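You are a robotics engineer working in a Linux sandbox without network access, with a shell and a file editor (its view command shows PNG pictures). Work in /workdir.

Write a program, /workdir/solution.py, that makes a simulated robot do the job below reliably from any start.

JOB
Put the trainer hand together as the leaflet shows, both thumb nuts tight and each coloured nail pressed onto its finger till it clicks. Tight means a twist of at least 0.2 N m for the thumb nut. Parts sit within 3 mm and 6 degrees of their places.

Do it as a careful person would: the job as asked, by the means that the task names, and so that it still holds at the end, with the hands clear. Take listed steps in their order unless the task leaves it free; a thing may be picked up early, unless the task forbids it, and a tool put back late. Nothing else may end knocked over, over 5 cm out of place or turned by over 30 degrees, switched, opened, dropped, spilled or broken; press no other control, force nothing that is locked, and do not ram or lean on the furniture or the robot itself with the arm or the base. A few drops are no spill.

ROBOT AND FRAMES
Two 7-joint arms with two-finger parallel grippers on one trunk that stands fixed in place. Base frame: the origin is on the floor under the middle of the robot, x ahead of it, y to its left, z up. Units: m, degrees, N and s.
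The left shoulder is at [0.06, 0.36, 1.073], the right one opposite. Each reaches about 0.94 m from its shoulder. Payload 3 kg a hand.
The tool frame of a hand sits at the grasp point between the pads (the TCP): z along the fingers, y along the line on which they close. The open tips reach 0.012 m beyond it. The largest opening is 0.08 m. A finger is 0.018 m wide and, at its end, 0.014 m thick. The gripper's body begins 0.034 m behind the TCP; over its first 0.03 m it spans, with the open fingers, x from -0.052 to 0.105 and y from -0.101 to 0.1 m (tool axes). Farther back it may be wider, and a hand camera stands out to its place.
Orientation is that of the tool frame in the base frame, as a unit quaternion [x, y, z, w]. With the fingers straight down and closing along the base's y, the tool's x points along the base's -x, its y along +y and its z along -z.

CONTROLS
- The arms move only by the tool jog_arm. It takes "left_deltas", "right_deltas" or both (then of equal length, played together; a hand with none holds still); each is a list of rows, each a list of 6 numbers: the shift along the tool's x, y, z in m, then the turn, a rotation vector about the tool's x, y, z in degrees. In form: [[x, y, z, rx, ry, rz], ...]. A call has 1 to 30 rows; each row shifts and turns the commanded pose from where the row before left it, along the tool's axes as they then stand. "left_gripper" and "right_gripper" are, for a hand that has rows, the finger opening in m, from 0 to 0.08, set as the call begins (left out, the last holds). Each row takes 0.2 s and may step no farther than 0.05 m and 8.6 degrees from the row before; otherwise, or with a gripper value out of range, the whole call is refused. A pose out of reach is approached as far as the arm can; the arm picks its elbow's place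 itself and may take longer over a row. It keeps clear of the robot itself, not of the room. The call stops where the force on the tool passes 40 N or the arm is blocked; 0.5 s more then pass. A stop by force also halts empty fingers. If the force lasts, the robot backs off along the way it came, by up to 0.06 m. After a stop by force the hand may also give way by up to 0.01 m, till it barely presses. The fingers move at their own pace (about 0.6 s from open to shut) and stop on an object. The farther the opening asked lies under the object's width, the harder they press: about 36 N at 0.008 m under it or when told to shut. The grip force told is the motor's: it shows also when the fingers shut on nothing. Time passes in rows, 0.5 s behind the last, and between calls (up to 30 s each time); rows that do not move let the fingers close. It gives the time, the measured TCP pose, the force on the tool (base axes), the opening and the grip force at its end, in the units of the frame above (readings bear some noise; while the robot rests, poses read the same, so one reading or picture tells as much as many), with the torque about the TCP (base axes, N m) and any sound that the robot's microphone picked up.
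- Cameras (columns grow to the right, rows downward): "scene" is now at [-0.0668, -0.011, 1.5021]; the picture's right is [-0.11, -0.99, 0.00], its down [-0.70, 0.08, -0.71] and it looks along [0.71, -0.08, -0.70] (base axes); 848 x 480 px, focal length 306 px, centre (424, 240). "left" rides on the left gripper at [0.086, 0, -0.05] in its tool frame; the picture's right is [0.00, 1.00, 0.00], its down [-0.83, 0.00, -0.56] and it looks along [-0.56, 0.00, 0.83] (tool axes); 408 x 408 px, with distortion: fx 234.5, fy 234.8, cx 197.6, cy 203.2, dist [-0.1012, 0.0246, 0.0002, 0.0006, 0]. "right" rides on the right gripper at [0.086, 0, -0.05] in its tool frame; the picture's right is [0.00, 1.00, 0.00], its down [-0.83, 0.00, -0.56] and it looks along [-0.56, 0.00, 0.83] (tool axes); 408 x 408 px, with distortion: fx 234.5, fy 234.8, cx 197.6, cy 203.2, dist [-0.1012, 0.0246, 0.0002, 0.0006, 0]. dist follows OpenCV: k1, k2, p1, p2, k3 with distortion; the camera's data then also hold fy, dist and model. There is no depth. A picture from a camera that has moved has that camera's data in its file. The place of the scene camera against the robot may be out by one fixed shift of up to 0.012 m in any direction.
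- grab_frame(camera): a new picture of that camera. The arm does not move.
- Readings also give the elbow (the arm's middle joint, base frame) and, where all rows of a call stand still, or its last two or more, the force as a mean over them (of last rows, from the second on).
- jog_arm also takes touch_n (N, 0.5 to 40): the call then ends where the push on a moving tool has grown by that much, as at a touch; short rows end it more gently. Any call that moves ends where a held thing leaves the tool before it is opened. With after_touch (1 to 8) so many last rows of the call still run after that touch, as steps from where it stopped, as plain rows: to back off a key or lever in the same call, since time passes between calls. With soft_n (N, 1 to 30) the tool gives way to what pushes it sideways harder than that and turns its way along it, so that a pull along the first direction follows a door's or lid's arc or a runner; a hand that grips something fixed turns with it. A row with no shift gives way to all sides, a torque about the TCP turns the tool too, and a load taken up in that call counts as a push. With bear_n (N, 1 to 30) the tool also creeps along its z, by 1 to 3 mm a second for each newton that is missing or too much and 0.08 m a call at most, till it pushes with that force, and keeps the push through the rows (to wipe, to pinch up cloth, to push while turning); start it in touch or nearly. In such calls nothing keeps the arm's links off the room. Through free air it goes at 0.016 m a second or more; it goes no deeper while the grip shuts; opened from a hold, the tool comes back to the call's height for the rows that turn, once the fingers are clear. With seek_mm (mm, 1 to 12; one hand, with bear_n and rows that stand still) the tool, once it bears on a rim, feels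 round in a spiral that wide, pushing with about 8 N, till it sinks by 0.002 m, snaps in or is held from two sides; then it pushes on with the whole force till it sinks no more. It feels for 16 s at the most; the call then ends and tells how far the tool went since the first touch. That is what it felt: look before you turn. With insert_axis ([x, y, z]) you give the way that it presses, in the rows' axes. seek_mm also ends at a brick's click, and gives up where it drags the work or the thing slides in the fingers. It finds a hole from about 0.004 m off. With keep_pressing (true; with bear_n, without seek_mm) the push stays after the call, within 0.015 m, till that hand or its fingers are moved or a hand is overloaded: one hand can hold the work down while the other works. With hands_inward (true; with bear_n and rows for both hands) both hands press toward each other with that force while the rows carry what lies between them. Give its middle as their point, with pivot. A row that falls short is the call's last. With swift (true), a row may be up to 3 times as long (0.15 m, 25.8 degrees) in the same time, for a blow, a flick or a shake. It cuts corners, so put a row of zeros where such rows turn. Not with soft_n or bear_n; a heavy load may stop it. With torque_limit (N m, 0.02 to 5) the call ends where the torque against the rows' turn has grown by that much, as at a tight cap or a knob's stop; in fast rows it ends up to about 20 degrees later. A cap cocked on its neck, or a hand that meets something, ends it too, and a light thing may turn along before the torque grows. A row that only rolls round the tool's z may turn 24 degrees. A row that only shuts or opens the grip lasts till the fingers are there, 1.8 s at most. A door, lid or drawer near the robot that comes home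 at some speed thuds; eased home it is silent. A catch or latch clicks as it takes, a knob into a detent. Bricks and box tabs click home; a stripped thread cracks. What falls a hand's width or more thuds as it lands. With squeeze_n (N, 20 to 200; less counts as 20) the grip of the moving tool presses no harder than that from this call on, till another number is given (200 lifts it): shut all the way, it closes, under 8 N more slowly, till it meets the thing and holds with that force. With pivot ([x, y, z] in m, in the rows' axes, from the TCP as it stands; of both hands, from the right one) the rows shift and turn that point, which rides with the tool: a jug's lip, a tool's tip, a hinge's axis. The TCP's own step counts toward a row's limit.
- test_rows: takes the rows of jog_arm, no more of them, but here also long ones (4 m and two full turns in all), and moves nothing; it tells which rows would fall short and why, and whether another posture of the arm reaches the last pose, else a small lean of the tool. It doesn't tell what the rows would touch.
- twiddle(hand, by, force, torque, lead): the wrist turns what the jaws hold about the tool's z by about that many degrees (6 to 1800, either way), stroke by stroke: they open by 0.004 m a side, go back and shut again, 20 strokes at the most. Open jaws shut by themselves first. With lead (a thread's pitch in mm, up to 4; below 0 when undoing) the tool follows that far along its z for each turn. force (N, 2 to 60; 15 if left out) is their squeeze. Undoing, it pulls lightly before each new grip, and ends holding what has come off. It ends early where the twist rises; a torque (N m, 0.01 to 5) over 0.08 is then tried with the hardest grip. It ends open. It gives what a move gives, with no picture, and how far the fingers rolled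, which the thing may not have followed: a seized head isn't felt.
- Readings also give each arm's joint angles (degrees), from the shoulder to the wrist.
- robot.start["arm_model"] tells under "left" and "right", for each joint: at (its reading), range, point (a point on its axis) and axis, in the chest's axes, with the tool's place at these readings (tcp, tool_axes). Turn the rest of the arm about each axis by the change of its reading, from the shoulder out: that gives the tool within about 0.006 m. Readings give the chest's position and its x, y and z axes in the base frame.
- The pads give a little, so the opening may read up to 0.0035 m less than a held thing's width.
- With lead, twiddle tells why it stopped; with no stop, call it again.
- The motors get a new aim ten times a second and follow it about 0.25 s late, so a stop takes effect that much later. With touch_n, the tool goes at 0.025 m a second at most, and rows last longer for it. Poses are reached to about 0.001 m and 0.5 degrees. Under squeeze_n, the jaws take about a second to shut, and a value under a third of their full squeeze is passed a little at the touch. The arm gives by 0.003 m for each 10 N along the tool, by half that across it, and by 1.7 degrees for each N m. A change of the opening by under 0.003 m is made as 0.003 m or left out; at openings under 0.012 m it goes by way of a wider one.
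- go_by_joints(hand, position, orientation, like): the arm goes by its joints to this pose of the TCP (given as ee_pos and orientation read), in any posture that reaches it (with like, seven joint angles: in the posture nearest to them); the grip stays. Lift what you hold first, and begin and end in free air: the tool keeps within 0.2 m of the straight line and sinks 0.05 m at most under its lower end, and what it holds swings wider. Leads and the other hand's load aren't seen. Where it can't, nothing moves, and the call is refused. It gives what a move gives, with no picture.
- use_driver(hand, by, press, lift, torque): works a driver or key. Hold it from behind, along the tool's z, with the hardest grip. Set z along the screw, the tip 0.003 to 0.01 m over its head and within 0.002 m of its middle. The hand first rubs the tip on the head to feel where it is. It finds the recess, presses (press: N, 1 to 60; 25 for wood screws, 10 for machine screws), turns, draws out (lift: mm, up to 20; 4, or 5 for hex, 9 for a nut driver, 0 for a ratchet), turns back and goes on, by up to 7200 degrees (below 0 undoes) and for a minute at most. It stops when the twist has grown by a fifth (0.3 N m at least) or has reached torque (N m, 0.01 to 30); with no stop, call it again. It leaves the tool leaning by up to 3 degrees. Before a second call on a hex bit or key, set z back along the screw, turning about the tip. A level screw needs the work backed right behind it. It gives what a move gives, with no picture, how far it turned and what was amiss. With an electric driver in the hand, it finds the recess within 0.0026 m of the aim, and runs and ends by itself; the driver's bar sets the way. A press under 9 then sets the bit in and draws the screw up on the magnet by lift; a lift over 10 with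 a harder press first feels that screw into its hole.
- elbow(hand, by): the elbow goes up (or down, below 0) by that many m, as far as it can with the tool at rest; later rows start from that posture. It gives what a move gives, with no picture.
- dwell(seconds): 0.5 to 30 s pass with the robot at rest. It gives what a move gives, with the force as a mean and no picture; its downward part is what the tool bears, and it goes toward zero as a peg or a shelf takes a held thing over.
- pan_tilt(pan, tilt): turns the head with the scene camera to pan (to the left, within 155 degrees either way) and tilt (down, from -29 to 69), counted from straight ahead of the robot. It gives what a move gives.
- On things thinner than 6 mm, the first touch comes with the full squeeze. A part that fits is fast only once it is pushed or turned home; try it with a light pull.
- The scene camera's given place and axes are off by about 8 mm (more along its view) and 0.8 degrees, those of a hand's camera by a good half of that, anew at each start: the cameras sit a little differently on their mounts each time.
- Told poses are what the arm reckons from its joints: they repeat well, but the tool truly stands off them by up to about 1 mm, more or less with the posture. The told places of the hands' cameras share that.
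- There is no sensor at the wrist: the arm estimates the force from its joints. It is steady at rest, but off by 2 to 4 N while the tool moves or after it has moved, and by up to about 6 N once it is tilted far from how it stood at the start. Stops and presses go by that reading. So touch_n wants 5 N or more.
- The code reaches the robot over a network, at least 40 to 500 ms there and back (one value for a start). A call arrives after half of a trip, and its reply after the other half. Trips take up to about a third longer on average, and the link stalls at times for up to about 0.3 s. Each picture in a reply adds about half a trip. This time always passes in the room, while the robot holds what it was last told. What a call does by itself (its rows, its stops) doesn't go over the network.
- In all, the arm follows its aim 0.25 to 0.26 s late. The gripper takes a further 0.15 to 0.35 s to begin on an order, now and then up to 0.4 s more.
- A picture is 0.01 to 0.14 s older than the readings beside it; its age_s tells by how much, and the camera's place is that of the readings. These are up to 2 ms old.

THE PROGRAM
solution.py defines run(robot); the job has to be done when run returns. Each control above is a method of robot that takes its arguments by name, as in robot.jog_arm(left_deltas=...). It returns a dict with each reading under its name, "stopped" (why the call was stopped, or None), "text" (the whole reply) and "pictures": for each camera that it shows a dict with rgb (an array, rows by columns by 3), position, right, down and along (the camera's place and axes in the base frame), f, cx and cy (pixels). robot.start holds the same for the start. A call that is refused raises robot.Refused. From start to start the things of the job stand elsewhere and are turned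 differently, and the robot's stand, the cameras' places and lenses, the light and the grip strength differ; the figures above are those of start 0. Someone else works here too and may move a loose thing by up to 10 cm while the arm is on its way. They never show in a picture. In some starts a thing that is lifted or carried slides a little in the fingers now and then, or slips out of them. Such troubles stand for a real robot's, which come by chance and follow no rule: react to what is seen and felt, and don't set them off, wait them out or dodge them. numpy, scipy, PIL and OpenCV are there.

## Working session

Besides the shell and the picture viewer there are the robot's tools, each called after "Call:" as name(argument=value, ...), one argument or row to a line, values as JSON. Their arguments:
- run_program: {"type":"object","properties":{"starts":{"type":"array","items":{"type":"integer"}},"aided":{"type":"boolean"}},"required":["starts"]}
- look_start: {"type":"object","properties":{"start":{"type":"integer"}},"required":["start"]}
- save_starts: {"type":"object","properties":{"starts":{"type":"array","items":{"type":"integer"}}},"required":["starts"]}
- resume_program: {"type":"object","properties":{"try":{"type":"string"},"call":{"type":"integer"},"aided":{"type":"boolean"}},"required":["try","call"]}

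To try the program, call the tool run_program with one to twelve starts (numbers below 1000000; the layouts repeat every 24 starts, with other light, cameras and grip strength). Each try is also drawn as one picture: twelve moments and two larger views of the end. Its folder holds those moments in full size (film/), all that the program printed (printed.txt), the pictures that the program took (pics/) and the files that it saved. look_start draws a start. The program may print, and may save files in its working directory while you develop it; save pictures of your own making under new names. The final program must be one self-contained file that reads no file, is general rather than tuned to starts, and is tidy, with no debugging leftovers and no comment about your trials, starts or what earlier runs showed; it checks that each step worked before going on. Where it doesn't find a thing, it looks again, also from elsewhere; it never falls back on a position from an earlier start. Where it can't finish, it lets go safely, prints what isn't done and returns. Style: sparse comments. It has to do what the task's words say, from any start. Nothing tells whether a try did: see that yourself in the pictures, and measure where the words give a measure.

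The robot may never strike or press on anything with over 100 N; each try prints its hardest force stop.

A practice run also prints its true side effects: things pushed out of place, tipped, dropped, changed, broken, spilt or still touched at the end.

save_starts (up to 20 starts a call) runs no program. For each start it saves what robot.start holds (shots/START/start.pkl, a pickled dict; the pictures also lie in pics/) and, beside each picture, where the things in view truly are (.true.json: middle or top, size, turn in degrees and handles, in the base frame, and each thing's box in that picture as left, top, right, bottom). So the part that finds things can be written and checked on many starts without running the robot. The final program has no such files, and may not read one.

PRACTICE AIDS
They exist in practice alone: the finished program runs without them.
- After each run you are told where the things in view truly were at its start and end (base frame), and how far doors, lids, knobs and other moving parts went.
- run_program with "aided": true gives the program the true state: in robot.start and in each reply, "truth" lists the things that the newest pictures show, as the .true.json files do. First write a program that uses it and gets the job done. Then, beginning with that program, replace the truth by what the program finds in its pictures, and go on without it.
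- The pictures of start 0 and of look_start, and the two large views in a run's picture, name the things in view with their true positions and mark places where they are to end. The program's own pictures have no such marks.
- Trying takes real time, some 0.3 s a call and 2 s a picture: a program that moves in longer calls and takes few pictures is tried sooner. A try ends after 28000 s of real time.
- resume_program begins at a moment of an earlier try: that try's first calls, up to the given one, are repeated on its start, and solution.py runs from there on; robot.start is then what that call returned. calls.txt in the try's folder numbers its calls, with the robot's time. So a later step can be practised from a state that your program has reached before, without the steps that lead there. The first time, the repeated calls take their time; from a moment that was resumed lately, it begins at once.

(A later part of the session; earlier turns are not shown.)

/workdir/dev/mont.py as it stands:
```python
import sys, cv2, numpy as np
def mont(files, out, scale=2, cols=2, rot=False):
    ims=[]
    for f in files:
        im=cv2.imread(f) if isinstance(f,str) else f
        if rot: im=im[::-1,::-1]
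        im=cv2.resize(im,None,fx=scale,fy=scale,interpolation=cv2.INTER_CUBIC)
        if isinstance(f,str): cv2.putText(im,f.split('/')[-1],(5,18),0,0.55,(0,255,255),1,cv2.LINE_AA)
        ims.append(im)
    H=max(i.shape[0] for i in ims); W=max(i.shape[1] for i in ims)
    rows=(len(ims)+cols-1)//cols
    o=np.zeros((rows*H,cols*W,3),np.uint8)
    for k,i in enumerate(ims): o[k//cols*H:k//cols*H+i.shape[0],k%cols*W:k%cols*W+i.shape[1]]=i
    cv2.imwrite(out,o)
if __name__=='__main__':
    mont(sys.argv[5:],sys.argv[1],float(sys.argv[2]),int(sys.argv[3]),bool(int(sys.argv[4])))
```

```bash
cd /workdir; cat src/50_plan.py
```

```text
# ---------------------------------------------------------------- room for the gripper

REAR = 0.925
MOST_TILT = 46


def lattice(x0, x1, y0, y1, z0, z1, step):
    """Points all over the faces of a box."""
    axes = [np.linspace(a, b, int(np.ceil((b - a) / step)) + 1) for a, b in ((x0, x1), (y0, y1), (z0, z1))]
    points = np.stack(np.meshgrid(*axes), -1).reshape(-1, 3)
    return points[((points == (x0, y0, z0)) | (points == (x1, y1, z1))).any(1)] * MM


def both_jaws(points):
    return np.vstack([points, points * (1, -1, 1)]), np.repeat([0.5, -0.5], len(points))


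TIPS = both_jaws(np.vstack([lattice(-9, 9, 0, 14, 12.4, 12.4, 3), lattice(-9, 9, 0, 14.5, -5, 8, 4.6)]))
KNUCKLES = both_jaws(np.vstack([lattice(-10, 10, 11, 18 + k, -10 - 1.4 * k, -10 - 1.4 * k, 7) for k in (0, 4, 8)]))
BODY = np.vstack([lattice(-21, 21, -101, 101, -34, -34, 8), lattice(-32, 32, -101, 101, -90, -44, 12),
                  lattice(-52, -30, -20, 20, -82, -43, 11), lattice(72, 110, -16, 16, -85, -47, 10),
                  lattice(-55, 75, -55, 55, -260, -100, 45)])


@functools.lru_cache(maxsize=200)
def top_view(shape, placed):
    """The first cell of a placed shape and the heights of its top from there on."""
    T = np.frombuffer(placed).reshape(4, 4)
    cells = (put(T, shape.corners)[:, :2] - Relief.ORIGIN) / MM
    first = np.floor(cells.min(0)).astype(int)
    heights = np.zeros(np.ceil(cells.max(0)).astype(int) - first + 1, np.float32)
    for solid in shape.solids:
        cells = (put(T, solid.corners)[:, :2] - Relief.ORIGIN) / MM - first
        window = tuple(slice(int(a), int(b) + 1) for a, b in zip(cells.min(0), cells.max(0)))
        xy = (np.mgrid[window].reshape(2, -1).T + first) * MM + Relief.ORIGIN
        enter, leave = solid.pierce(put(inv(T), np.c_[xy, np.full(len(xy), 2.0)]), -T[2, :3])
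        heights[window] = np.maximum(heights[window], np.where(enter < leave, 2.0 - enter, 0).reshape(heights[window].shape))
    return first, heights


class Relief:
    """Heights on a millimetre grid. The back of the table, behind these things and the left-out ones, counts as taken."""

    ORIGIN, SIZE = np.array([0.35, -0.8]), (800, 1600)

    def __init__(self, things, left_out=()):
        x, y = (start + np.arange(n) * MM for start, n in zip(self.ORIGIN, self.SIZE))
        H = np.full(self.SIZE, TABLE, np.float32)
        for shape, T in things:
            (i, j), heights = top_view(shape, T.tobytes())
            window = H[max(i, 0):i + len(heights), max(j, 0):j + heights.shape[1]]
            if window.shape == heights.shape:
                np.maximum(window, heights, out=window)
        last = np.where(H > TABLE + MM, x[:, None], 0).max(0)
        for points in (put(T, shape.corners) for shape, T in left_out):
            last = np.maximum(last, points[:, 0].max() * (y > points[:, 1].min()) * (y < points[:, 1].max()))
        wedge = TABLE + np.minimum(1.6 * (x[:, None] - np.maximum(REAR, ndimage.maximum_filter1d(last, 121) + 0.02)), 0.33)
        H = np.maximum(H, wedge.astype(np.float32))
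        self.layers = {m: cv2.dilate(H, cv2.getStructuringElement(cv2.MORPH_ELLIPSE, (2 * m + 1,) * 2)) for m in (1, 3, 6)}
        self.layers[0] = H

    def under(self, points, margin=0):
        cells = np.clip(np.rint((points[..., :2] - self.ORIGIN) / MM).astype(np.int32), 0, np.array(self.SIZE) - 1)
        return self.layers[margin][cells[..., 0], cells[..., 1]]

    def room(self, poses, points, margin, sides=0, gaps=0):
        """How far each pose could sink before one of these points touches."""
        least = np.empty(len(poses))
        gaps = np.broadcast_to(gaps, len(poses))
        for k in range(0, len(poses), 500):
            T = poses[k:k + 500]
            spread = (gaps[k:k + 500, None] * sides)[..., None] * T[:, None, :3, 1]
            world = points @ T[:, :3, :3].transpose(0, 2, 1) + T[:, None, :3, 3] + spread
            least[k:k + 500] = (world[..., 2] - self.under(world, margin)).min(1)
        return least

    def jaw_room(self, poses, gaps, margin=1):
        return np.minimum(self.room(poses, TIPS[0], margin, TIPS[1], gaps),
                          self.room(poses, KNUCKLES[0], max(margin, 3), KNUCKLES[1], gaps) - MM)

    def tool_room(self, poses, gaps, margin=1):
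        return np.minimum(self.jaw_room(poses, gaps, margin), self.room(poses, BODY, 6) - 2 * MM)

    def jaw_play(self, poses, widths, plays):
        """The widest play that the jaws have around a part, the room under the tool, and a cost for both."""
        room = self.jaw_room(poses, widths + plays[0] * MM)
        free = np.flatnonzero(room > 0.3 * MM)
        room[free] = np.minimum(room[free], self.room(poses[free], BODY, 6) - 2 * MM)
        play, free = np.full(len(poses), float(plays[0])), np.flatnonzero(room > 0.3 * MM)
        cost = np.where(room > 0.3 * MM, 0.9 * np.maximum(2.5 - room / MM, 0) + 1.2 * len(plays), np.inf)
        for wider, margin in [(p, 1) for p in plays[1:]] + [(plays[-1], 3)]:
            free = free[self.jaw_room(poses[free], widths[free] + wider * MM, margin) > np.minimum(room[free], 2 * MM) - 0.2 * MM]
            play[free] = wider
            cost[free] -= 1.2
        return play * MM, room, cost


# ---------------------------------------------------------------- grips

SINKS = {12: 3, 11.5: 2.2, 11: 1.5, 10: 0.8, 8.5: 0.3, 7: 0, 5: 0}


@functools.lru_cache(maxsize=None)
def grips(shape):
    """Every way to pinch a shape: the tool's poses in its frame, the widths, the costs, and which hold it square."""
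    pitches = np.array([turn(Y, pitch) for pitch in np.arange(0, 360, 7.5)])[:, None]
    poses, rows = [], []
    for (k, (*point, closing, width, cost)), sign, roll in itertools.product(
            enumerate(shape.pinches + shape.rough), (1, -1), (0, 8, -8, 16, -16)):
        ahead, skew = X if closing[2] else -Z, abs(np.sin(np.radians(roll))) * width / 2
        frame = pose(np.array(point) * MM, np.c_[np.cross(sign * closing, ahead), sign * closing, ahead])
        sinks = np.array([turn(X, roll) @ pose((0, 0, (skew - sink) * MM)) for sink in SINKS])
        poses.append((frame @ pitches @ sinks).reshape(-1, 4, 4))
        square = k < len(shape.pinches) and (roll == 0 or shape in NAILS.values())
        rows += [((width + 0.05 * abs(roll)) * MM, cost + 0.35 * abs(roll) + c, square) for c in SINKS.values()] * len(pitches)
    G, (widths, costs, square) = np.vstack(poses), np.array(rows).T
    return G, widths, costs, square > 0


def fouls(shape, G, gap):
    """Whether the gripper at G would run into the part that it is to take."""
    points = put(G, np.vstack([BODY, TIPS[0] + np.outer(TIPS[1], Y) * gap]))
    low, high = shape.corners.min(0) - 0.005, shape.corners.max(0) + 0.005
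    near = np.flatnonzero(((points > low) & (points < high)).all(1))
    return (near < len(BODY)).any() or any((points[near] @ solid.normals.T < solid.offsets).all(1).any() for solid in shape.pieces)


def lean(T):
    return np.degrees(np.arccos(np.clip(-T[..., 2, 2], -1, 1)))


def leaned(arm, target, degrees, yaw):
    """A downward rotation whose top leans toward the arm's shoulder."""
    return turn(unit(np.cross(Z, arm.shoulder - target)), degrees) @ turn(Z, yaw) @ DOWN


def strain(arm, T, per_degree=0.05):
    """A cost for leaning the tool, twisting the wrist and stretching the arm."""
    stretch, _, twist = arm.stance(T)
    cost = per_degree * lean(T) + np.maximum(lean(T) - 25, 0) / 6 + np.maximum(stretch - 0.69, 0) / 0.008
    cost += twist / 150 + np.maximum(twist - 120, 0) / 15
    return np.where(arm.reaches(T, 0.002) & (lean(T) < MOST_TILT), cost, np.inf)


@dataclass
class Hold:
    """A grip on a part. G is the tool's pose in the part's frame, start its pose in the room as the jaws shut."""
    arm: Arm
    part: Part
    G: np.ndarray
    width: float
    cost: float
    square: bool = True
    start: np.ndarray = None
    opening: float = 0.0
    room: float = 0.0


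@dataclass
class Release:
    """Where a held part is let go (seen from its seat, if it goes there), and how much wider than it the jaws open."""
    goal: np.ndarray
    play: float
    cost: float


def holds(arm, part, relief):
    """The ways in which an arm can take a part from where it lies, best first."""
    G, widths, costs, square = grips(part.shape)
    T = part.T @ G
    costs = costs + strain(arm, T)
    G, T, widths, costs, square = (column[np.isfinite(costs)] for column in (G, T, widths, costs, square))
    for tried in part.tried:
        costs += 2.5 * (np.abs(G - tried)[:, :3, :3].max((1, 2)) < 0.1) * (np.abs(G - tried)[:, :3, 3].max(1) < 0.004)
    play, room, tight = relief.jaw_play(T, widths, (4, 7, 12))
    return [Hold(arm, part, G[i], widths[i], costs[i] + tight[i], square[i], T[i], widths[i] + play[i], room[i])
            for i in np.argsort(costs + tight)[:min(1500, np.isfinite(tight).sum())] if not fouls(part.shape, G[i], widths[i] + 0.002)]


def ways_in(part):
    """Poses, in the frame of its seat, from which a part drops into place, with costs."""
    if part.is_finger:
        return [(flat(0, 0, lift) @ about(3 * MM * Z, turn(Y, -tip_up)), cost)
                for lift, tip_up, cost in ((2, 3, 0), (3.5, 8, 1), (5, 12, 4))]
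    if part.is_nail:
        return [(flat(0, 0, 6.3), 0)]
    lifts = [THREAD] if part.shape is NUT else [0.5, 4, 8, 12, 16, 20]
    return [(flat(0, 0, lift, spin), 0.4 * (lift - lifts[0])) for spin in part.shape.spins for lift in lifts]


def best_release(options, base, relief):
    """Of several holds on one part, the one that best puts it in its place, and how."""
    options = [hold for hold in options if hold.square]
    if not options:
        return None
    arm, part, G = options[0].arm, options[0].part, np.array([hold.G for hold in options])[:, None]
    ways, costs = (np.array(column) for column in zip(*ways_in(part)))
    T = base @ part.seat @ ways @ G
    total = np.array([hold.cost for hold in options])[:, None] + costs
    total += strain(arm, T, 0.3 if part.is_nail or part.shape is NUT else 0.05)
    if part.is_nail:
        total += 0.7 * np.maximum(11.5 - G[..., 2, 3] / MM, 0)  # it drops best from the very tips
        total[lean(T) > 25] = np.inf
    if part.is_finger:
        total += 1.5 * (G[..., 0, 0] > 0)  # the camera would not see the eye
    able, play = np.isfinite(total), np.zeros(total.shape)
    widths = np.array([hold.width for hold in options])[np.nonzero(able)[0]]
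    play[able], _, tight = relief.jaw_play(T[able], widths, (3, 6))
    total[able] += tight
    i, k = np.unravel_index(total.argmin(), total.shape)
    return (options[i], Release(ways[k], play[i, k], total[i, k])) if np.isfinite(total[i, k]) else None


# ---------------------------------------------------------------- putting a part down for a new grip

def flat_places(scene, relief, shape, margin=8):
    """Level poses of a part on flat ground that is free for some mm around."""
    low, high = shape.corners.min(0) / MM - margin, shape.corners.max(0) / MM + margin
    feet = lattice(low[0], high[0], low[1], high[1], 0, 0, 9) - shape.centre * (1, 1, 0)
    places = np.array([turn(Z, yaw) for yaw in range(0, 360, 30)])[:, None].repeat(15 * 41, 1)
    places[..., :2, 3] = np.stack(np.meshgrid(np.linspace(0.57, 0.85, 15), np.linspace(-0.5, 0.5, 41)), -1).reshape(-1, 2)
    places = places.reshape(-1, 4, 4)
    world = feet @ places[:, :3, :3].transpose(0, 2, 1) + places[:, None, :3, 3]
    places[:, 2, 3] = relief.under(world).min(1)
    even = (relief.under(world, 6).max(1) < places[:, 2, 3] + MM) & (places[:, 2, 3] < TABLE + 0.016)
    return places[even & scene.on_table(world).all(1)] @ pose(-shape.centre * (1, 1, 0))


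def rights_itself(shape):
    """The tilt, in degrees, from which a part still falls upright."""
    return 62 if shape is NUT else 55 if shape in NAILS.values() else 42 if shape in FINGERS.values() else 40


def needs_turning(hold):
    return lean(hold.G) > 120


def put_downs(hold, places, relief, near, upright):
    """Ways to leave a held part, upright or else as it is held, best first, each with the pose it ends in."""
    shape, found = hold.part.shape, []
    axis, angle = unit(tilt_of(hold.G) + 1e-6 * X), lean(hold.G)
    tilts = {max(angle - most, 0) for most in (35, 29, 23, 12, 0)} if upright else {90 * round(angle / 90), angle}
    for tilt in sorted(tilts):
        if upright and tilt > rights_itself(shape):
            continue
        tipped = about(shape.centre, turn(axis, -tilt))
        goals = places @ raised(tipped, MM - put(tipped, shape.corners)[:, 2].min())
        cost = strain(hold.arm, goals @ hold.G) + np.linalg.norm(goals[:, :2, 3] - near[:2], axis=1) / 0.08 + 0.12 * tilt * upright
        order = np.argsort(cost)[:min(500, np.isfinite(cost).sum())]
        play = 0.012 if tilt > 40 else 0.006
        drop = np.maximum(2 - relief.tool_room(goals[order] @ hold.G, hold.width + play, 3) / MM, 0)
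        found += [(Release(raised(goals[k], d * MM), play, hold.cost + cost[k] + 0.5 * d), (places if upright else goals)[k])
                  for k, d in zip(order, drop) if d < (6 if tilt > 20 else 10)]
    return sorted(found, key=lambda way: way[0].cost)


def clash(hold, G, width):
    """Whether jaws at G would run into those of a hold."""
    tips = put(inv(hold.G) @ G, TIPS[0] + np.outer(TIPS[1], Y) * (width + 0.004))
    x, y, z = np.abs(tips[:, 0]), np.abs(tips[:, 1]) - hold.width / 2, tips[:, 2]
    return ((x < 0.0108) & (y > -0.002) & (y < 0.02) & (z < 0.0145)).any()


def counter_hold(hold, taker):
    """The best grip from the part's top with which the other arm can take it over, face to face."""
    G, widths, costs, square = grips(hold.part.shape)
    able = square & (G[:, :3, 2] @ hold.G[:3, 2] < -0.95) & (lean(G) < 16)
    G, widths, costs = G[able], widths[able], costs[able]
    twist = taker.stance(giving_pose(hold.arm) @ inv(hold.G) @ G)[2]
    costs = costs + twist / 60 + 0.1 * lean(G)
    for i in np.argsort(costs):
        if twist[i] < 140 and not clash(hold, G[i], widths[i]):
            return Hold(taker, hold.part, G[i], widths[i], costs[i])
    return None


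def giving_pose(arm):
    return flat(655, 7 * arm.sign, 950) @ turn(X, -90 * arm.sign) @ DOWN


# ---------------------------------------------------------------- moving a part with shut jaws

# Where the jaws may stand on a part, in mm along and across it from its middle.
STANDS = sorted(itertools.product((0, 6, -6, 12, -12), (0, 5, -5)), key=np.linalg.norm)


@dataclass
class Nudge:
    """The shut tool sets out from start and moves by shift; the part is then expected at result."""
    arm: Arm
    start: np.ndarray
    shift: np.ndarray
    result: np.ndarray
    cost: float


def is_clear(scene, relief, part, shift):
    """Whether a part can slide that far."""
    halfway = [(a + b) / 2 for solid in part.shape.solids for a, b in itertools.combinations(solid.corners[::7], 2)]
    points = put(part.T, np.vstack([part.shape.corners, *halfway]))
    way = points + np.linspace(0, 1, 15)[:, None, None] * shift
    room = (points[:, 2] - relief.under(way, 1)).min(1)
    return room.min() > min(room[0], 0) - 0.0015 and scene.on_table(way[-1]).all()


def wipe(arms, part, shift, result, relief, by_edge=False, aside=(0, 0)):
    """The best way to stand the shut jaws on top of a part and draw it along; by their rear edge alone they tip it."""
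    corners, ahead = put(part.T, part.shape.points), unit(shift)
    top = corners[corners[:, 2] > corners[:, 2].max() - 0.004]
    point = np.r_[(top[:, :2].min(0) + top[:, :2].max(0)) / 2, top[:, 2].max()]
    point += put(turn(Z, heading(part.T[:3, 0])), (*aside, 0)) * MM
    tilts = range(0, 5 if aside[1] or abs(aside[0]) > 6 else 41, 4)
    yaws = heading(ahead) + np.arange(0, 360, 90 if by_edge else 15)
    best = None
    for arm in arms:
        T = np.array([leaned(arm, point, tilt, yaw) for tilt in tilts for yaw in yaws])
        tips = TIPS[0] @ T[:, :3, :3].transpose(0, 2, 1)
        lowest = tips[..., 2] < tips[..., 2].min(1, keepdims=True) + MM
        middle = (tips * lowest[..., None]).sum(1) / lowest.sum(1)[:, None]
        rear = np.where(lowest, (tips - middle[:, None]) @ ahead, 0).min(1)
        T[:, :3, 3] = point - middle + np.outer(-0.0018 - rear if by_edge else np.minimum(-0.0045 - rear, 0), ahead)
        room = np.min([relief.tool_room(pose(t * shift) @ T, 0) for t in (0, 0.5, 1)], 0)
        cost = np.where(room > 0.0015, strain(arm, T, 0.15) + strain(arm, pose(shift) @ T) + np.maximum(5 - room / MM, 0), np.inf)
        if cost.min() < (best.cost if best else np.inf):
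            best = Nudge(arm, T[cost.argmin()], shift, result, cost.min())
    return best


def roll_over(scene, arms, part, relief):
    """A nudge that tips a part from its side onto its underside."""
    up = part.T[:3, 2]
    ahead = unit(-up * (1, 1, 0))
    if abs(up[2]) > 0.4 or 90 not in part.shape.rests or not is_clear(scene, relief, part, 0.017 * ahead):
        return None
    result = pose(0.014 * ahead) @ about(part.centre, turn(np.cross(Z, ahead), 90)) @ part.T
    return wipe(arms, part, 0.017 * ahead, result, relief, by_edge=True)


def free_shifts(scene, part, relief):
    """The slides that a part has room for: along and across itself or the board near it."""
    board = min(scene.boards.values(), key=lambda T: np.linalg.norm(T[:3, 3] - part.centre), default=ALONE)
    angles = np.r_[heading(part.T[:3, 0]) + np.arange(0, 360, 45), heading(board[:3, 0]) + np.arange(0, 360, 90)]
    shifts = [distance * turn(Z, angle)[:3, 0] for distance in (0.012, 0.025, 0.05, 0.08, 0.105) for angle in angles]
    return [shift for shift in shifts if is_clear(scene, relief, part, shift)]


def draw_clear(scene, arms, part, relief, to_beat=np.inf):
    """A nudge after which a hold costs less than to_beat; failing all holds, one that opens a way toward the robot."""
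    def grasping(arm, moved):
        return min((hold.cost for hold in holds(arm, moved, relief) if hold.cost < to_beat), default=np.inf)

    def nearing(arm, moved):
        ends = [moved.centre + shift for shift in [0] + free_shifts(scene, moved, relief)]
        gain = np.linalg.norm(part.centre - arm.shoulder) - np.linalg.norm(ends - arm.shoulder, axis=1).min()
        return (0.1 - min(gain, 0.1)) / 0.004 if gain > 0.03 and to_beat == np.inf else np.inf

    def most_central(shift):
        result = pose(shift) @ part.T
        result = raised(result, -max(relief.room(result[None], part.shape.corners, 0)[0], 0))
        return next(filter(None, (wipe(arms, part, shift, result, relief, aside=aside) for aside in stands)), None)

    stands = [aside for aside in STANDS if wipe(arms, part, np.zeros(3), part.T, relief, aside=aside)]
    nudges = [most_central(shift) for shift in free_shifts(scene, part, relief)]
    for onward in (grasping, nearing):
        best, least = None, np.inf
        for nudge in filter(None, nudges):
            uneven = np.ptp(relief.under(put(nudge.result, part.shape.corners))) > 0.002
            cost = nudge.cost + np.linalg.norm(nudge.shift) / 0.012 + 5 * uneven
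            if cost < least:
                cost += onward(nudge.arm, part.put_at(nudge.result))
            if cost < least:
                best, least = nudge, cost
        if best:
            return best
    return None


# ---------------------------------------------------------------- where the base has to stand

def base_shift(scene, arms):
    """How to slide the base so that the upright tool reaches its studs and finger tips."""
    shifts = np.stack(np.meshgrid(np.arange(-0.15, 0.03, 0.005), np.arange(-0.1, 0.101, 0.005), [0]), -1).reshape(-1, 3)
    shifts = np.vstack([np.zeros(3), shifts])
    cost = np.linalg.norm(shifts, axis=1) / 0.04 + 1.5 * shifts.any(1)
    for part in scene.parts:
        T = np.tile(DOWN, (len(shifts), 1, 1))
        T[:, :3, 3] = put(scene.base @ part.seat, part.shape.centre + 0.011 * Z) + shifts
        leans = [np.maximum(arm.stance(T)[0] - 0.696, 0) / 0.0036 for arm in arms]
        bringer = leans[int(part.T is not None and part.centre[1] < 0)]
        if part.shape is NUT:
            cost += 2.5 * np.min(leans, 0) + 0.1 * bringer
        else:
            cost += np.minimum((0.4 if part.is_nail else 0.06) * bringer, 5)
        if part.shape in (CUSHION, PALM, BACK):
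            cost += 2 * np.maximum(bringer - 14, 0)
    corners = put(scene.base, BASE.extras[0].corners)
    fixed, loose = (Relief(things).layers[0] > TABLE + MM for things in (scene.boards.items(), scene.loose()))
    distance = ndimage.distance_transform_edt(~loose)

    def swept(margin, *moves):
        ring = (np.vstack([corners + move for move in moves])[:, 1::-1] - Relief.ORIGIN[::-1]) / MM
        mask = cv2.fillConvexPoly(np.zeros(Relief.SIZE, np.uint8), cv2.convexHull(np.rint(ring).astype(np.int32)), 1)
        return cv2.dilate(mask, np.ones((2 * margin + 1,) * 2, np.uint8)) > 0

    new, best = ~swept(4, 0), (np.inf, np.zeros(3))
    for k in np.argsort(cost):
        moved = corners + shifts[k]
        if cost[k] >= best[0]:
            break
        if k and (moved[:, 0] < np.polyval(scene.edge, moved[:, 1]) + 0.003).any():
            continue
        way = swept(3, 0, shifts[k]) & new
        if not (way & fixed).any():
            crowding = max(24 - distance[swept(0, shifts[k])].min(), 0) / 4
            best = min(best, (cost[k] + crowding + 0.02 * (way & loose).sum(), shifts[k]), key=lambda pair: pair[0])
    return best[1]
```

```bash
cd /workdir; ls runs | grep 051; cat dev/rp.py; cat dev/trace.py; cat dev/res.py; cat dev/t23.py
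```

```text
051_start108
051_start109
051_start110
051_start111
051_start112
051_start113
051_start114
051_start115
051_start116
051_start117
051_start118
051_start119
# helpers to load a traced run
import pickle, glob, sys, time, json, os
src=''.join(open(f).read() for f in sorted(glob.glob('/workdir/src/*.py')))
exec(compile(src,'src','exec'))
_t=open('/workdir/dev/trace.py').read()
exec(_t[:_t.index('class _S:')]); exec(_t[_t.index('def _v(x'):_t.index('class _Spy')]); exec(_t[_t.index('def _restore'):_t.index('_run=run')])
class _S: truth=[]
sys.path.insert(0,'/workdir/dev')
from mont import mont
from PIL import Image
np.set_printoptions(suppress=True,linewidth=200)
def true_pose(t):
    extra=-90 if ('finger' in t['name'] or t['name']=='trainer thumb' or 'nail' in t['name']) else 0
    return pose(t['centre'])@turn(Z,t['yaw']+extra)@flat(*_ORIG[t['name']])
class Run:
    def __init__(s,name):
        s.dir=glob.glob(f'/workdir/runs/{name}')[0]; d=pickle.load(open(s.dir+'/rec.pkl','rb')); s.rec=d['rec']; s.states=d['states']; s.start=d['start']; s.job=Job(s)
        s.shots=[i+1 for i,(n,k,r) in enumerate(s.rec) if n=='grab_frame']
        s.files=[f for f in sorted(glob.glob(s.dir+'/pics/*.png'),key=lambda f:int(os.path.basename(f).split('_')[0])) if not os.path.basename(f).startswith('000')]
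        s.files=s.files[len(s.files)-len(s.shots):]
    def state(s,n):
        st=[x for x in s.states if x[2]<=n][-1]; _restore(s.job,st[3]); return st
    def part(s,name): return next(p for p in s.job.scene.parts if p.name==name)
    def view(s,n):
        _,k,r=s.rec[n-1]; side=k['camera']; arm=s.job.arms[side=='right']; arm.read(s.rec[n-2][2])
        p=dict(r['pictures'][side]); p['rgb']=np.array(Image.open(s.files[s.shots.index(n)]).convert('RGB')); _S.truth=r.get('truth') or []
        v=View(arm.eye,p,arm.gap); v.truth=_S.truth; v.arm=arm; v.at=arm.at; return v
    def shots_after(s,n,k): return [i for i in s.shots if i>n][:k]
def draw(v,things,scale=3,crop=True,held=False,pad=25):
    im=cv2.resize(np.clip(v.rgb,0,255).astype(np.uint8)[...,::-1].copy(),None,fx=scale,fy=scale,interpolation=cv2.INTER_CUBIC); allp=[]
    for shape,T,*col in things:
        M=inv(v.eye.on_tool@v.eye.mount if held else v.camera)@T
        p,_,rim=outline(v,shape,M,1.5)
        if not len(p): continue
        uv=v.pixels(put(M,p)); allp.append(uv)
        for q in uv: cv2.circle(im,tuple(np.round(((q+.5)*scale-.5)*8).astype(int).tolist()),5,col[0] if col else (0,255,0),-1,cv2.LINE_AA,3)
    if crop and allp:
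        a=np.vstack(allp); lo=np.clip(a.min(0)-pad,0,400).astype(int)*scale; hi=np.clip(a.max(0)+pad,8,408).astype(int)*scale
        im=im[lo[1]:max(hi[1],lo[1]+9),lo[0]:max(hi[0],lo[0]+9)]
    return im
def seat_errors(truth):
    b=[t for t in truth if t['name']=='trainer hand base']
    if not b: return {}
    B=true_pose(b[0]); out={}
    for p in Scene().parts:
        for t in truth:
            if _SH.get(t['name']) is p.shape:
                c=put(inv(B@p.seat),t['centre'])+np.array(_ORIG[t['name']])*MM
                if np.linalg.norm(c[:2])<.012 and abs(c[2])<.012:
                    dy=wrap(heading((inv(B@p.seat)@true_pose(t))[:3,0])); dy=0 if p.shape is NUT else wrap(2*dy)/2 if p.shape is CUFF else dy
                    out[p.name]=(c/MM,dy,t['tilt'])
    return out
exec(_t[_t.index('def _tp('):_t.index('def _aim(')])


# ======== dev tracer
import pickle as _pk, time as _tm, traceback as _tb
_ORIG={'trainer hand base':(12.5,31,-37),'hand cushion':(0,-18.7,-4.8),'trainer palm':(5.7,-17.1,-11),'trainer hand back':(5.7,-17.1,-5.5),'wrist cuff':(0,0,-10.4),'thumb nut':(0,0,-7)}
_SH={'trainer hand base':BASE,'hand cushion':CUSHION,'trainer palm':PALM,'trainer hand back':BACK,'wrist cuff':CUFF,'thumb nut':NUT,'trainer thumb':FINGERS[68,10.2],'trainer medium finger':FINGERS[82,8.75],'trainer long finger':FINGERS[96,8.75],'trainer short finger':FINGERS[66,8.75]}
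for _n,_L in (('trainer thumb',68),('trainer medium finger',82),('trainer long finger',96),('trainer short finger',66)): _ORIG[_n]=(-(_L-7.5)/2,0,-7.4)
for _c in NAILS: _ORIG[_c+' trainer nail']=(-4.7,0,-2.8); _SH[_c+' trainer nail']=NAILS[_c]
class _S: f=None; n=0; t=0; truth=[]; rec=[]; depth=0; job=None; fit=None; states=[]
def _say(*a):
    _S.f.write('%4d %5.0f '%(_S.n,_S.t)+' '*_S.depth+' '.join(str(x) for x in a)+'\n'); _S.f.flush()
def _v(x,k=1): return '('+','.join('%.*f'%(k,v) for v in x)+')'
def _vs_truth(shape,T):
    ts=[t for t in _S.truth if _SH.get(t['name']) is shape]
    if not ts: return ''
    if T is None: return 'true '+' '.join(_v(np.array(t['centre'])/MM,0)+'t%d'%t['tilt'] for t in ts)
    cs=[put(T,-np.array(_ORIG[t['name']])*MM) for t in ts]; k=int(np.argmin([np.linalg.norm(c-t['centre']) for c,t in zip(cs,ts)])); t=ts[k]
    ex=-90 if ('finger' in t['name'] or t['name']=='trainer thumb' or 'nail' in t['name']) else 0
    dy=wrap(heading(T[:3,0])-t['yaw']-ex); dy=0 if shape is NUT else wrap(2*dy)/2 if shape is CUFF else dy
    return 'err'+_v((cs[k]-t['centre'])/MM)+' yaw%.1f tilt %.0f/%d'%(dy,np.degrees(np.arccos(np.clip(T[2,2],-1,1))),t['tilt'])
class _Spy:
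    def __init__(s,r): s.r=r; s.start=r.start; s.Refused=r.Refused
    def __getattr__(s,name):
        def call(**k):
            try: r=getattr(s.r,name)(**k)
            except s.r.Refused as e: _say('REFUSED',name,e); raise
            _S.n+=1; _S.t=r.get('time_s',_S.t)
            if r.get('truth') and r.get('pictures'): _S.truth=r['truth']
            _S.rec.append((name,k,{a:({c:{x:y for x,y in p.items() if x!='rgb'} for c,p in b.items()} if a=='pictures' else b) for a,b in r.items() if a!='text'}))
            if r.get('stopped') or r.get('heard') or name=='twiddle':
                h=k.get('hand') or ('left' if 'left_deltas' in k else 'right')
                _say('~',name,{a:b for a,b in k.items() if a in('touch_n','bear_n','by')},str(r.get('stopped')).split('; the commanded')[0].replace('the force on the tool changed by as much as was asked','touch').replace('stopped in ','')[:130],'HEARD '+str(r['heard']) if r.get('heard') else '','F',_v(r[h+'_force'],0),'z%.1f'%(r[h+'_ee_pos'][2]*1000-740),'gap%.1f'%(r[h+'_finger_gap']*1000),[b for a,b in r.items() if 'went' in a or 'rolled' in a])
            return r
        return call
_fit_init=Fit.__init__
def _init(s,*a,**k): _fit_init(s,*a,**k); _S.fit=s; _S.fits.append(s)
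_S.fits=[]; Fit.__init__=_init
def _state(j):
    sc=j.scene
    return dict(edge=sc.edge,base=sc.base,boards=[sc.boards[b] for b in BOARDS],parts=[(p.T,p.last,p.mounted,list(p.tried),p.placed,p.fast) for p in sc.parts],eyes=[(a.eye.on_tool,a.eye.mount,a.eye.datum,a.eye.white) for a in j.arms],aims=[a.aim for a in j.arms],shoulders=[a.shoulder for a in j.arms],active=j.arms.index(j.active))
def _hold(h): return '%s %s G%s lean%.0f/%.0f open%.0f room%.1f c%.1f%s'%(h.part.name,h.arm.side[0],_v(h.G[:3,3]/MM,0),lean(h.start) if h.start is not None else -1,lean(h.G),(h.opening-h.width)/MM,h.room/MM,h.cost,'' if h.square else ' unsquare')
def _wrap(name,pre=None,post=None):
    old=getattr(Job,name)
    def new(j,*a,**k):
        if name in('mount','inspect','pick','look_in_hand','bring','put_down','track_host'): _S.states.append((name,getattr(a[0],'name',None) or a[0].part.name,_S.n,_state(j),getattr(a[0],'G',None)))
        c=pre(j,*a) if pre else None
        if isinstance(c,str): _say(name,c)
        _S.depth+=1; _S.fits=[]
        try: r=old(j,*a,**k)
        except Exception as e: _S.depth-=1; _say(name,'!!',type(e).__name__,e); raise
        _S.depth-=1
        if post: _say(name,post(j,r,c,*a))
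        return r
    setattr(Job,name,new)
def _insp(j,r,c,p,*a):
    f=[f for f in _S.fits if f.T is p.T] or sorted([f for f in _S.fits if hasattr(f,'merit')],key=lambda f:-f.merit)[:1]
    s='%s %s '%(p.name,r)+('score%.2f n%d area%.0f '%(f[0].score,f[0].count,f[0].area) if f else '')+_vs_truth(p.shape,p.T if r else None)
    if r:
        m=j.misplacement(p)
        riv=[g.merit for g in _S.fits if hasattr(g,'merit') and (g.shape is not p.shape or g.T[:3,2]@p.T[:3,2]<.7)]
        o=inv(j.scene.base@p.seat)@p.T
        s+=' seat(%.1f,%.1f,%.1f,%.1f)'%(m[0]/MM,m[1]/MM,m[2],m[3])+(' rel'+_v(o[:3,3]/MM)+_v(np.degrees(log(o)[3:]))+_nail(j,p) if p.is_nail else '') if m[0]<.02 else ' at'+_v(p.centre/MM,0)+(' gap%.2f'%(f[0].merit-max(riv)) if riv and f else '')
    return s
def _hand(j,r,G,h,v):
    d=log(G@inv(h.G)); f=_S.fits[0]
    return 'score%s n%d moved%s%s '%('/'.join('%.2f'%g.score for g in _S.fits),f.count,_v(d[:3]/MM),_v(np.degrees(d[3:])))+_vs_truth(h.part.shape,h.arm.at@inv(h.G))
_wrap('mount',lambda j,p:p.name)
_wrap('inspect',None,_insp)
_wrap('pick',lambda j,h:_hold(h))
_wrap('grasp',lambda j,h,T:'look score%.2f n%d corr%s'%(_S.fit.score,_S.fit.count,_v((T[:3,3]-h.start[:3,3])/MM)),lambda j,r,c,h,T:'gap%.1f F%s'%(h.arm.gap/MM,_v(h.arm.force,0)))
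_wrap('look_in_hand',lambda j,h,v:h.G,_hand)
_wrap('place',lambda j,h,r:'lift%.1f lean%.0f play%.0f c%.1f'%(r.goal[2,3]/MM,lean(j.scene.base@h.part.seat@r.goal@h.G),r.play/MM,r.cost))
_wrap('thread',lambda j,a,T,h:(_S.fit.score,_S.fit.count,_aim(j,a,T)),lambda j,r,c,a,T,h:'%s off%s F%s | hover base %.2f n%d %s'%(r,_v((a.arm.at[:3,3]-T[:3,3])/MM),_v(a.arm.force,0),*c))
def _tp(t):
    extra=-90 if ('finger' in t['name'] or t['name']=='trainer thumb' or 'nail' in t['name']) else 0
    return pose(t['centre'])@turn(Z,t['yaw']+extra)@flat(*_ORIG[t['name']])
def _true(shape,near):
    ts=[t for t in _S.truth if _SH.get(t['name']) is shape]
    return min(ts,key=lambda t:np.linalg.norm(near-t['centre'])) if ts else None
def _aim(j,h,T):
    # true miss (seat frame) if the tool goes to T, from the truth in the last picture
    p=h.part; seat=j.scene.base@p.seat; mid=put(seat,p.shape.centre); t=_true(p.shape,mid); host=p.host.shape if p.host else BASE; u=_true(host,mid)
    if t is None or u is None or _S.looked is None: return ''
    goal=_tp(u)@inv(p.host.drawn if p.host else ALONE)@p.drawn
    now=_tp(t)[:3,3]+T[:3,3]-_S.looked[h.arm.side]
    return 'miss'+_v((seat[:3,:3].T@(now-goal[:3,3]))[:2]/MM)
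_S.looked={}
_look=Arm.look
def _lk(a): _S.looked[a.side]=a.at[:3,3].copy(); return _look(a)
Arm.look=_lk
def _nail(j,p):
    f=p.host; mid=put(j.scene.base@f.seat,f.shape.centre); t=_true(f.shape,mid); n=_true(p.shape,mid)
    if t is None or n is None: return ''
    N=inv(_tp(t)@inv(f.drawn)@p.drawn)@_tp(n)
    return ' TRUE%s y%.0f t%d%s'%(_v(N[:3,3]/MM),heading(N[:3,0]),n['tilt'],' fast'*p.fast)
_poise=Arm.poise
def _ps(a,T):
    _poise(a,T); _say('poise off%s'%_v((a.at[:3,3]-T[:3,3])/MM),_aim(_S.job,a.load,a.at))
Arm.poise=_ps
def _th(j,r,c,p,v):
    d=inv(c)@p.host.placed; f=_S.fit
    return '%s v%d score%.2f n%d d%s%.1f '%(r,len(v),f.score,f.count,_v((put(d,(inv(p.host.drawn)@p.drawn)[:3,3])-(inv(p.host.drawn)@p.drawn)[:3,3])/MM),heading(d[:3,0]))+_vs_truth(p.host.shape,j.scene.base@p.host.placed)
_wrap('track_host',lambda j,p,v:p.host.placed,_th)
_wrap('take_aim')
def _pr(j,r,c,a,force,free,floor):
    o=put(inv(j.scene.base@a.load.part.seat),(a.at@inv(a.load.G))[:3,3])/MM if a.load else (a.at[:3,3]-(0,0,floor))/MM
    return 'to%d at%s F%.1f h%.1f'%(force,_v(o),a.force[2]-free,o[2]+.285*(a.force[2]-free))
_wrap('press_home',None,lambda j,r,c,n:str(r))
_wrap('nudge',lambda j,p,n:'%s %s shift%s lean%.0f c%.1f'%(p.name,n.arm.side[0],_v(n.shift/MM,0),lean(n.start),n.cost))
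_wrap('track_base',None,lambda j,r,c,v:'%s score%.2f n%d '%(r,_S.fit.score,_S.fit.count)+_vs_truth(BASE,j.scene.base))
_wrap('calibrate',None,lambda j,r,c,v:'%s score%.2f mount%s '%(r,_S.fit.score,_v(v[0].eye.mount[:3,3]/MM))+_vs_truth(BASE,j.scene.base))
_wrap('feel_table',None,lambda j,r,c,a:'%.1f'%(a.eye.datum[2,3]/MM))
_wrap('survey',None,lambda j,r,c:'edge %s missing %s shift %s'%(_v(j.scene.edge,3),[p.name for p in j.scene.parts if p.T is None],_v(base_shift(j.scene,j.arms)/MM,0)))
_wrap('put_down',lambda j,h:_hold(h),lambda j,r,c,h:'at'+_v(h.part.centre/MM,0))
_wrap('hand_over',lambda j,h:'',lambda j,r,c,h:_hold(r))
_wrap('tighten',None,lambda j,r,c,n:str(r))
_wrap('recover',lambda j,*a:'')
_wrap('draw_base_near',None,lambda j,r,c:'rest '+_v(base_shift(j.scene,j.arms)/MM,0))
_unw=Arm.unwind
def _uw(a):
    j0=a.joints; _unw(a); _say('unwind',a.side,_v(j0,0),_v(a.joints,0),_v(a.at[:3,3]/MM,0),a.reply['stopped'])
Arm.unwind=_uw
_wrap('bring'); _wrap('review')
_job_init=Job.__init__
def _ji(j,r): _job_init(j,r); _S.job=j; _hook(j)
Job.__init__=_ji
def _hook(j): pass
def _restore(j,st):
    sc=j.scene; sc.edge,sc.base=st['edge'],st['base']; sc.boards=dict(zip(BOARDS,st['boards']))
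    for p,(T,last,m,tried,*r) in zip(sc.parts,st['parts']):
        p.T,p.last,p.mounted,p.tried=T,last,m,list(tried)
        if r: p.placed,p.fast=r
    for a,e,aim,sh in zip(j.arms,st['eyes'],st['aims'],st['shoulders']): a.eye.on_tool,a.eye.mount,a.eye.datum,a.eye.white=e; a.aim=aim; a.shoulder=sh; a.read(a.reply)
    j.active=j.arms[st['active']]
_run=run
def run(robot):
    _S.f=open('trace.txt','w'); _S.truth=robot.start.get('truth') or []; t0=_tm.process_time()
    if len(robot.start.get('pictures',{}))<3:
        st=robot.dwell(seconds=.5); st['pictures']={h:robot.grab_frame(camera=h)['pictures'][h] for h in ('left','right')}; st['arm_model']={h:{'point':[[.06,y,0]]} for h,y in (('left',.36),('right',-.36))}; robot.start=st
    try: _run(_Spy(robot))
    except Exception: _say(_tb.format_exc()); print(_tb.format_exc()[-400:])
    finally:
        _pk.dump(dict(start={a:b for a,b in robot.start.items() if a!='text'},rec=_S.rec,states=_S.states),open('rec.pkl','wb'))
        print('sim %.0f s, cpu %.0f s, calls %d'%(_S.t,_tm.process_time()-t0,_S.n))
# usage: python3 dev/res.py RUN CALL  -> dev/_state.py (restores the job's state at that call)
import pickle,sys,base64,zlib
d=pickle.load(open(f'/workdir/runs/{sys.argv[1]}/rec.pkl','rb')); n=int(sys.argv[2])
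st=[x for x in d['states'] if x[2]<=n][-1]; print(st[:3])
open('/workdir/dev/_state.py','w').write(f"import base64,zlib\n_ST=_pk.loads(zlib.decompress(base64.b64decode({base64.b64encode(zlib.compress(pickle.dumps(st[3])))!r})))\ndef _hook(j): _restore(j,_ST)\nJob.survey=lambda j:None\nJob.draw_base_near=lambda j:None\n")
import pickle,sys,numpy as np
d=pickle.load(open(f'runs/{sys.argv[1]}/rec.pkl','rb')); keys=sys.argv[4:]
for i in range(int(sys.argv[2])-1,int(sys.argv[3])):
    name,k,r=d['rec'][i]
    h='left' if 'left_deltas' in k else 'right'
    if name!='jog_arm': continue
    print(i+1,len(k[h+'_deltas']),k.get(h+'_gripper',''),' '.join('%s y%d t%d'%(tuple(int(round(v*1000)) for v in t['centre']),t['yaw'],t['tilt']) for t in r.get('truth',[]) if any(q in t['name'] for q in keys)),'|',np.round(np.array(r[h+'_ee_pos'])*1000,1),r[h+'_force'],r[h+'_finger_gap'],r.get('heard') or '')
```

```bash
cd /workdir; head -60 runs/051_start119/trace.txt | cut -c1-220; ls runs/051_start119 runs/051_start119/film
```

```text
  11    17  calibrate True score0.76 mount(-2.6,-4.0,11.9) err(0.4,-0.5,0.0) yaw0.6 tilt 0/0
  28    46  calibrate True score0.78 mount(1.6,1.3,-6.3) err(-0.2,-0.4,0.0) yaw0.3 tilt 0/0
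  36    91   ~ jog_arm {'touch_n': 6} row 10 (right hand): touch  F (-1,2,-0) z12.5 gap0.0 []
  37    92  feel_table -0.1
  37    92  calibrate True score0.78 mount(1.6,1.3,-6.5) err(-0.2,-0.4,0.0) yaw0.4 tilt 0/0
  40   100   ~ jog_arm {'touch_n': 6} row 9 (left hand): touch  F (-2,0,1) z12.4 gap0.0 []
  41   101  feel_table 0.0
  41   101  calibrate True score0.76 mount(-2.6,-4.1,11.9) err(0.4,-0.5,0.0) yaw0.6 tilt 0/0
  41   101 survey edge (0.001,0.556) missing [] shift (-100,10,0)
  46   110  track_base True score0.82 n788 err(0.2,-0.6,0.0) yaw0.3 tilt 0/0
  47   113  grasp look score0.82 n788 corr(-0.1,0.3,0.0)
  50   118  grasp gap9.9 F(-2,1,0)
  51   123  ~ jog_arm {'touch_n': 25} row 13 (right hand): touch  F (-7,2,-0) z29.0 gap9.9 []
  58   130  track_base True score0.81 n746 err(0.6,-1.0,0.0) yaw-0.6 tilt 0/0
  58   130 draw_base_near rest (0,0,0)
  58   130 mount cushion
  63   138  inspect cushion True score0.94 n450 area5078 err(0.2,-0.4,-0.2) yaw-0.0 tilt 0/0 at(830,167,760) gap0.04
  67   142   track_base True score0.76 n777 err(0.8,-0.7,0.0) yaw-0.3 tilt 0/0
  67   142   pick cushion l G(0,-23,15) lean15/15 open12 room3.1 c4.9
  69   144    grasp look score0.57 n183 corr(-0.4,-0.1,-0.0)
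  70   147     ~ jog_arm {'touch_n': 8} row 4 (left hand): touch  F (-2,0,0) z47.6 gap67.9 []
  72   149    grasp !! Trouble something is in the way of the jaws at the cushion
  72   149   pick !! Trouble something is in the way of the jaws at the cushion
  72   149  bring !! Trouble something is in the way of the jaws at the cushion
  72   149  recover 
  77   153  inspect cushion True score0.93 n453 area5075 err(-0.1,-0.5,-0.3) yaw-0.0 tilt 0/0 at(830,167,760) gap0.04
  77   153   pick cushion l G(0,0,13) lean0/0 open12 room7.5 c2.4
  79   155    grasp look score0.83 n255 corr(-0.4,0.3,-0.0)
  80   158     ~ jog_arm {'touch_n': 8} row 4 (left hand): touch  F (0,2,0) z48.6 gap68.1 []
  82   160    grasp !! Trouble something is in the way of the jaws at the cushion
  82   160   pick !! Trouble something is in the way of the jaws at the cushion
  82   160  bring !! Trouble something is in the way of the jaws at the cushion
  82   160  recover 
  87   164  inspect cushion True score0.92 n451 area5082 err(0.1,-0.4,-0.5) yaw-0.1 tilt 0/0 at(830,167,759) gap0.04
  87   164   pick cushion l G(0,-1,15) lean8/8 open12 room7.8 c2.8
  89   167    grasp look score0.64 n247 corr(-0.1,0.4,0.0)
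  90   169     ~ jog_arm {'touch_n': 8} row 4 (left hand): touch  F (-0,0,-1) z49.7 gap68.1 []
  92   171    grasp !! Trouble something is in the way of the jaws at the cushion
  92   171   pick !! Trouble something is in the way of the jaws at the cushion
  92   171  bring !! Trouble something is in the way of the jaws at the cushion
  92   171  recover 
  97   175  inspect cushion True score0.93 n451 area5067 err(0.2,-0.3,-0.3) yaw-0.0 tilt 0/0 at(830,167,759) gap0.04
  97   175   nudge cushion l shift(-8,8,0) lean8 c2.2
  99   186    ~ jog_arm {'touch_n': 5} row 8 (left hand): touch  F (-1,-0,-2) z38.2 gap0.0 []
 105   192  inspect cushion True score0.93 n448 area4777 err(0.2,-0.3,-0.0) yaw-0.1 tilt 0/0 at(826,173,760) gap0.04
 105   192   pick cushion l G(0,-23,14) lean15/15 open12 room3.2 c4.2
 107   194    grasp look score0.55 n183 corr(-0.2,0.4,0.0)
 108   196     ~ jog_arm {'touch_n': 8} row 5 (left hand): touch  F (-1,-1,-2) z47.8 gap67.6 []
 110   199    grasp !! Trouble something is in the way of the jaws at the cushion
 110   199   pick !! Trouble something is in the way of the jaws at the cushion
 110   199  bring !! Trouble something is in the way of the jaws at the cushion
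 110   199  recover 
 115   203  inspect cushion True score0.93 n450 area5030 err(0.3,-0.3,-0.3) yaw-0.0 tilt 0/0 at(826,173,760) gap0.04
 115   203   pick cushion l G(0,0,15) lean0/0 open12 room9.1 c2.4
 117   205    grasp look score0.76 n254 corr(-0.1,0.2,-0.0)
 118   208     ~ jog_arm {'touch_n': 8} row 4 (left hand): touch  F (-0,2,0) z48.5 gap67.6 []
 120   210    grasp !! Trouble something is in the way of the jaws at the cushion
 120   210   pick !! Trouble something is in the way of the jaws at the cushion
 120   210  bring !! Trouble something is in the way of the jaws at the cushion
 120   210  recover 
runs/051_start119:
calls.txt
film
film.png
pics
printed.txt
rec.pkl
solution.py
trace.txt

runs/051_start119/film:
00_0s.png
01_25s.png
02_49s.png
03_95s.png
04_123s.png
05_155s.png
06_194s.png
07_248s.png
08_306s.png
09_360s.png
10_445s.png
11_531s.png
```

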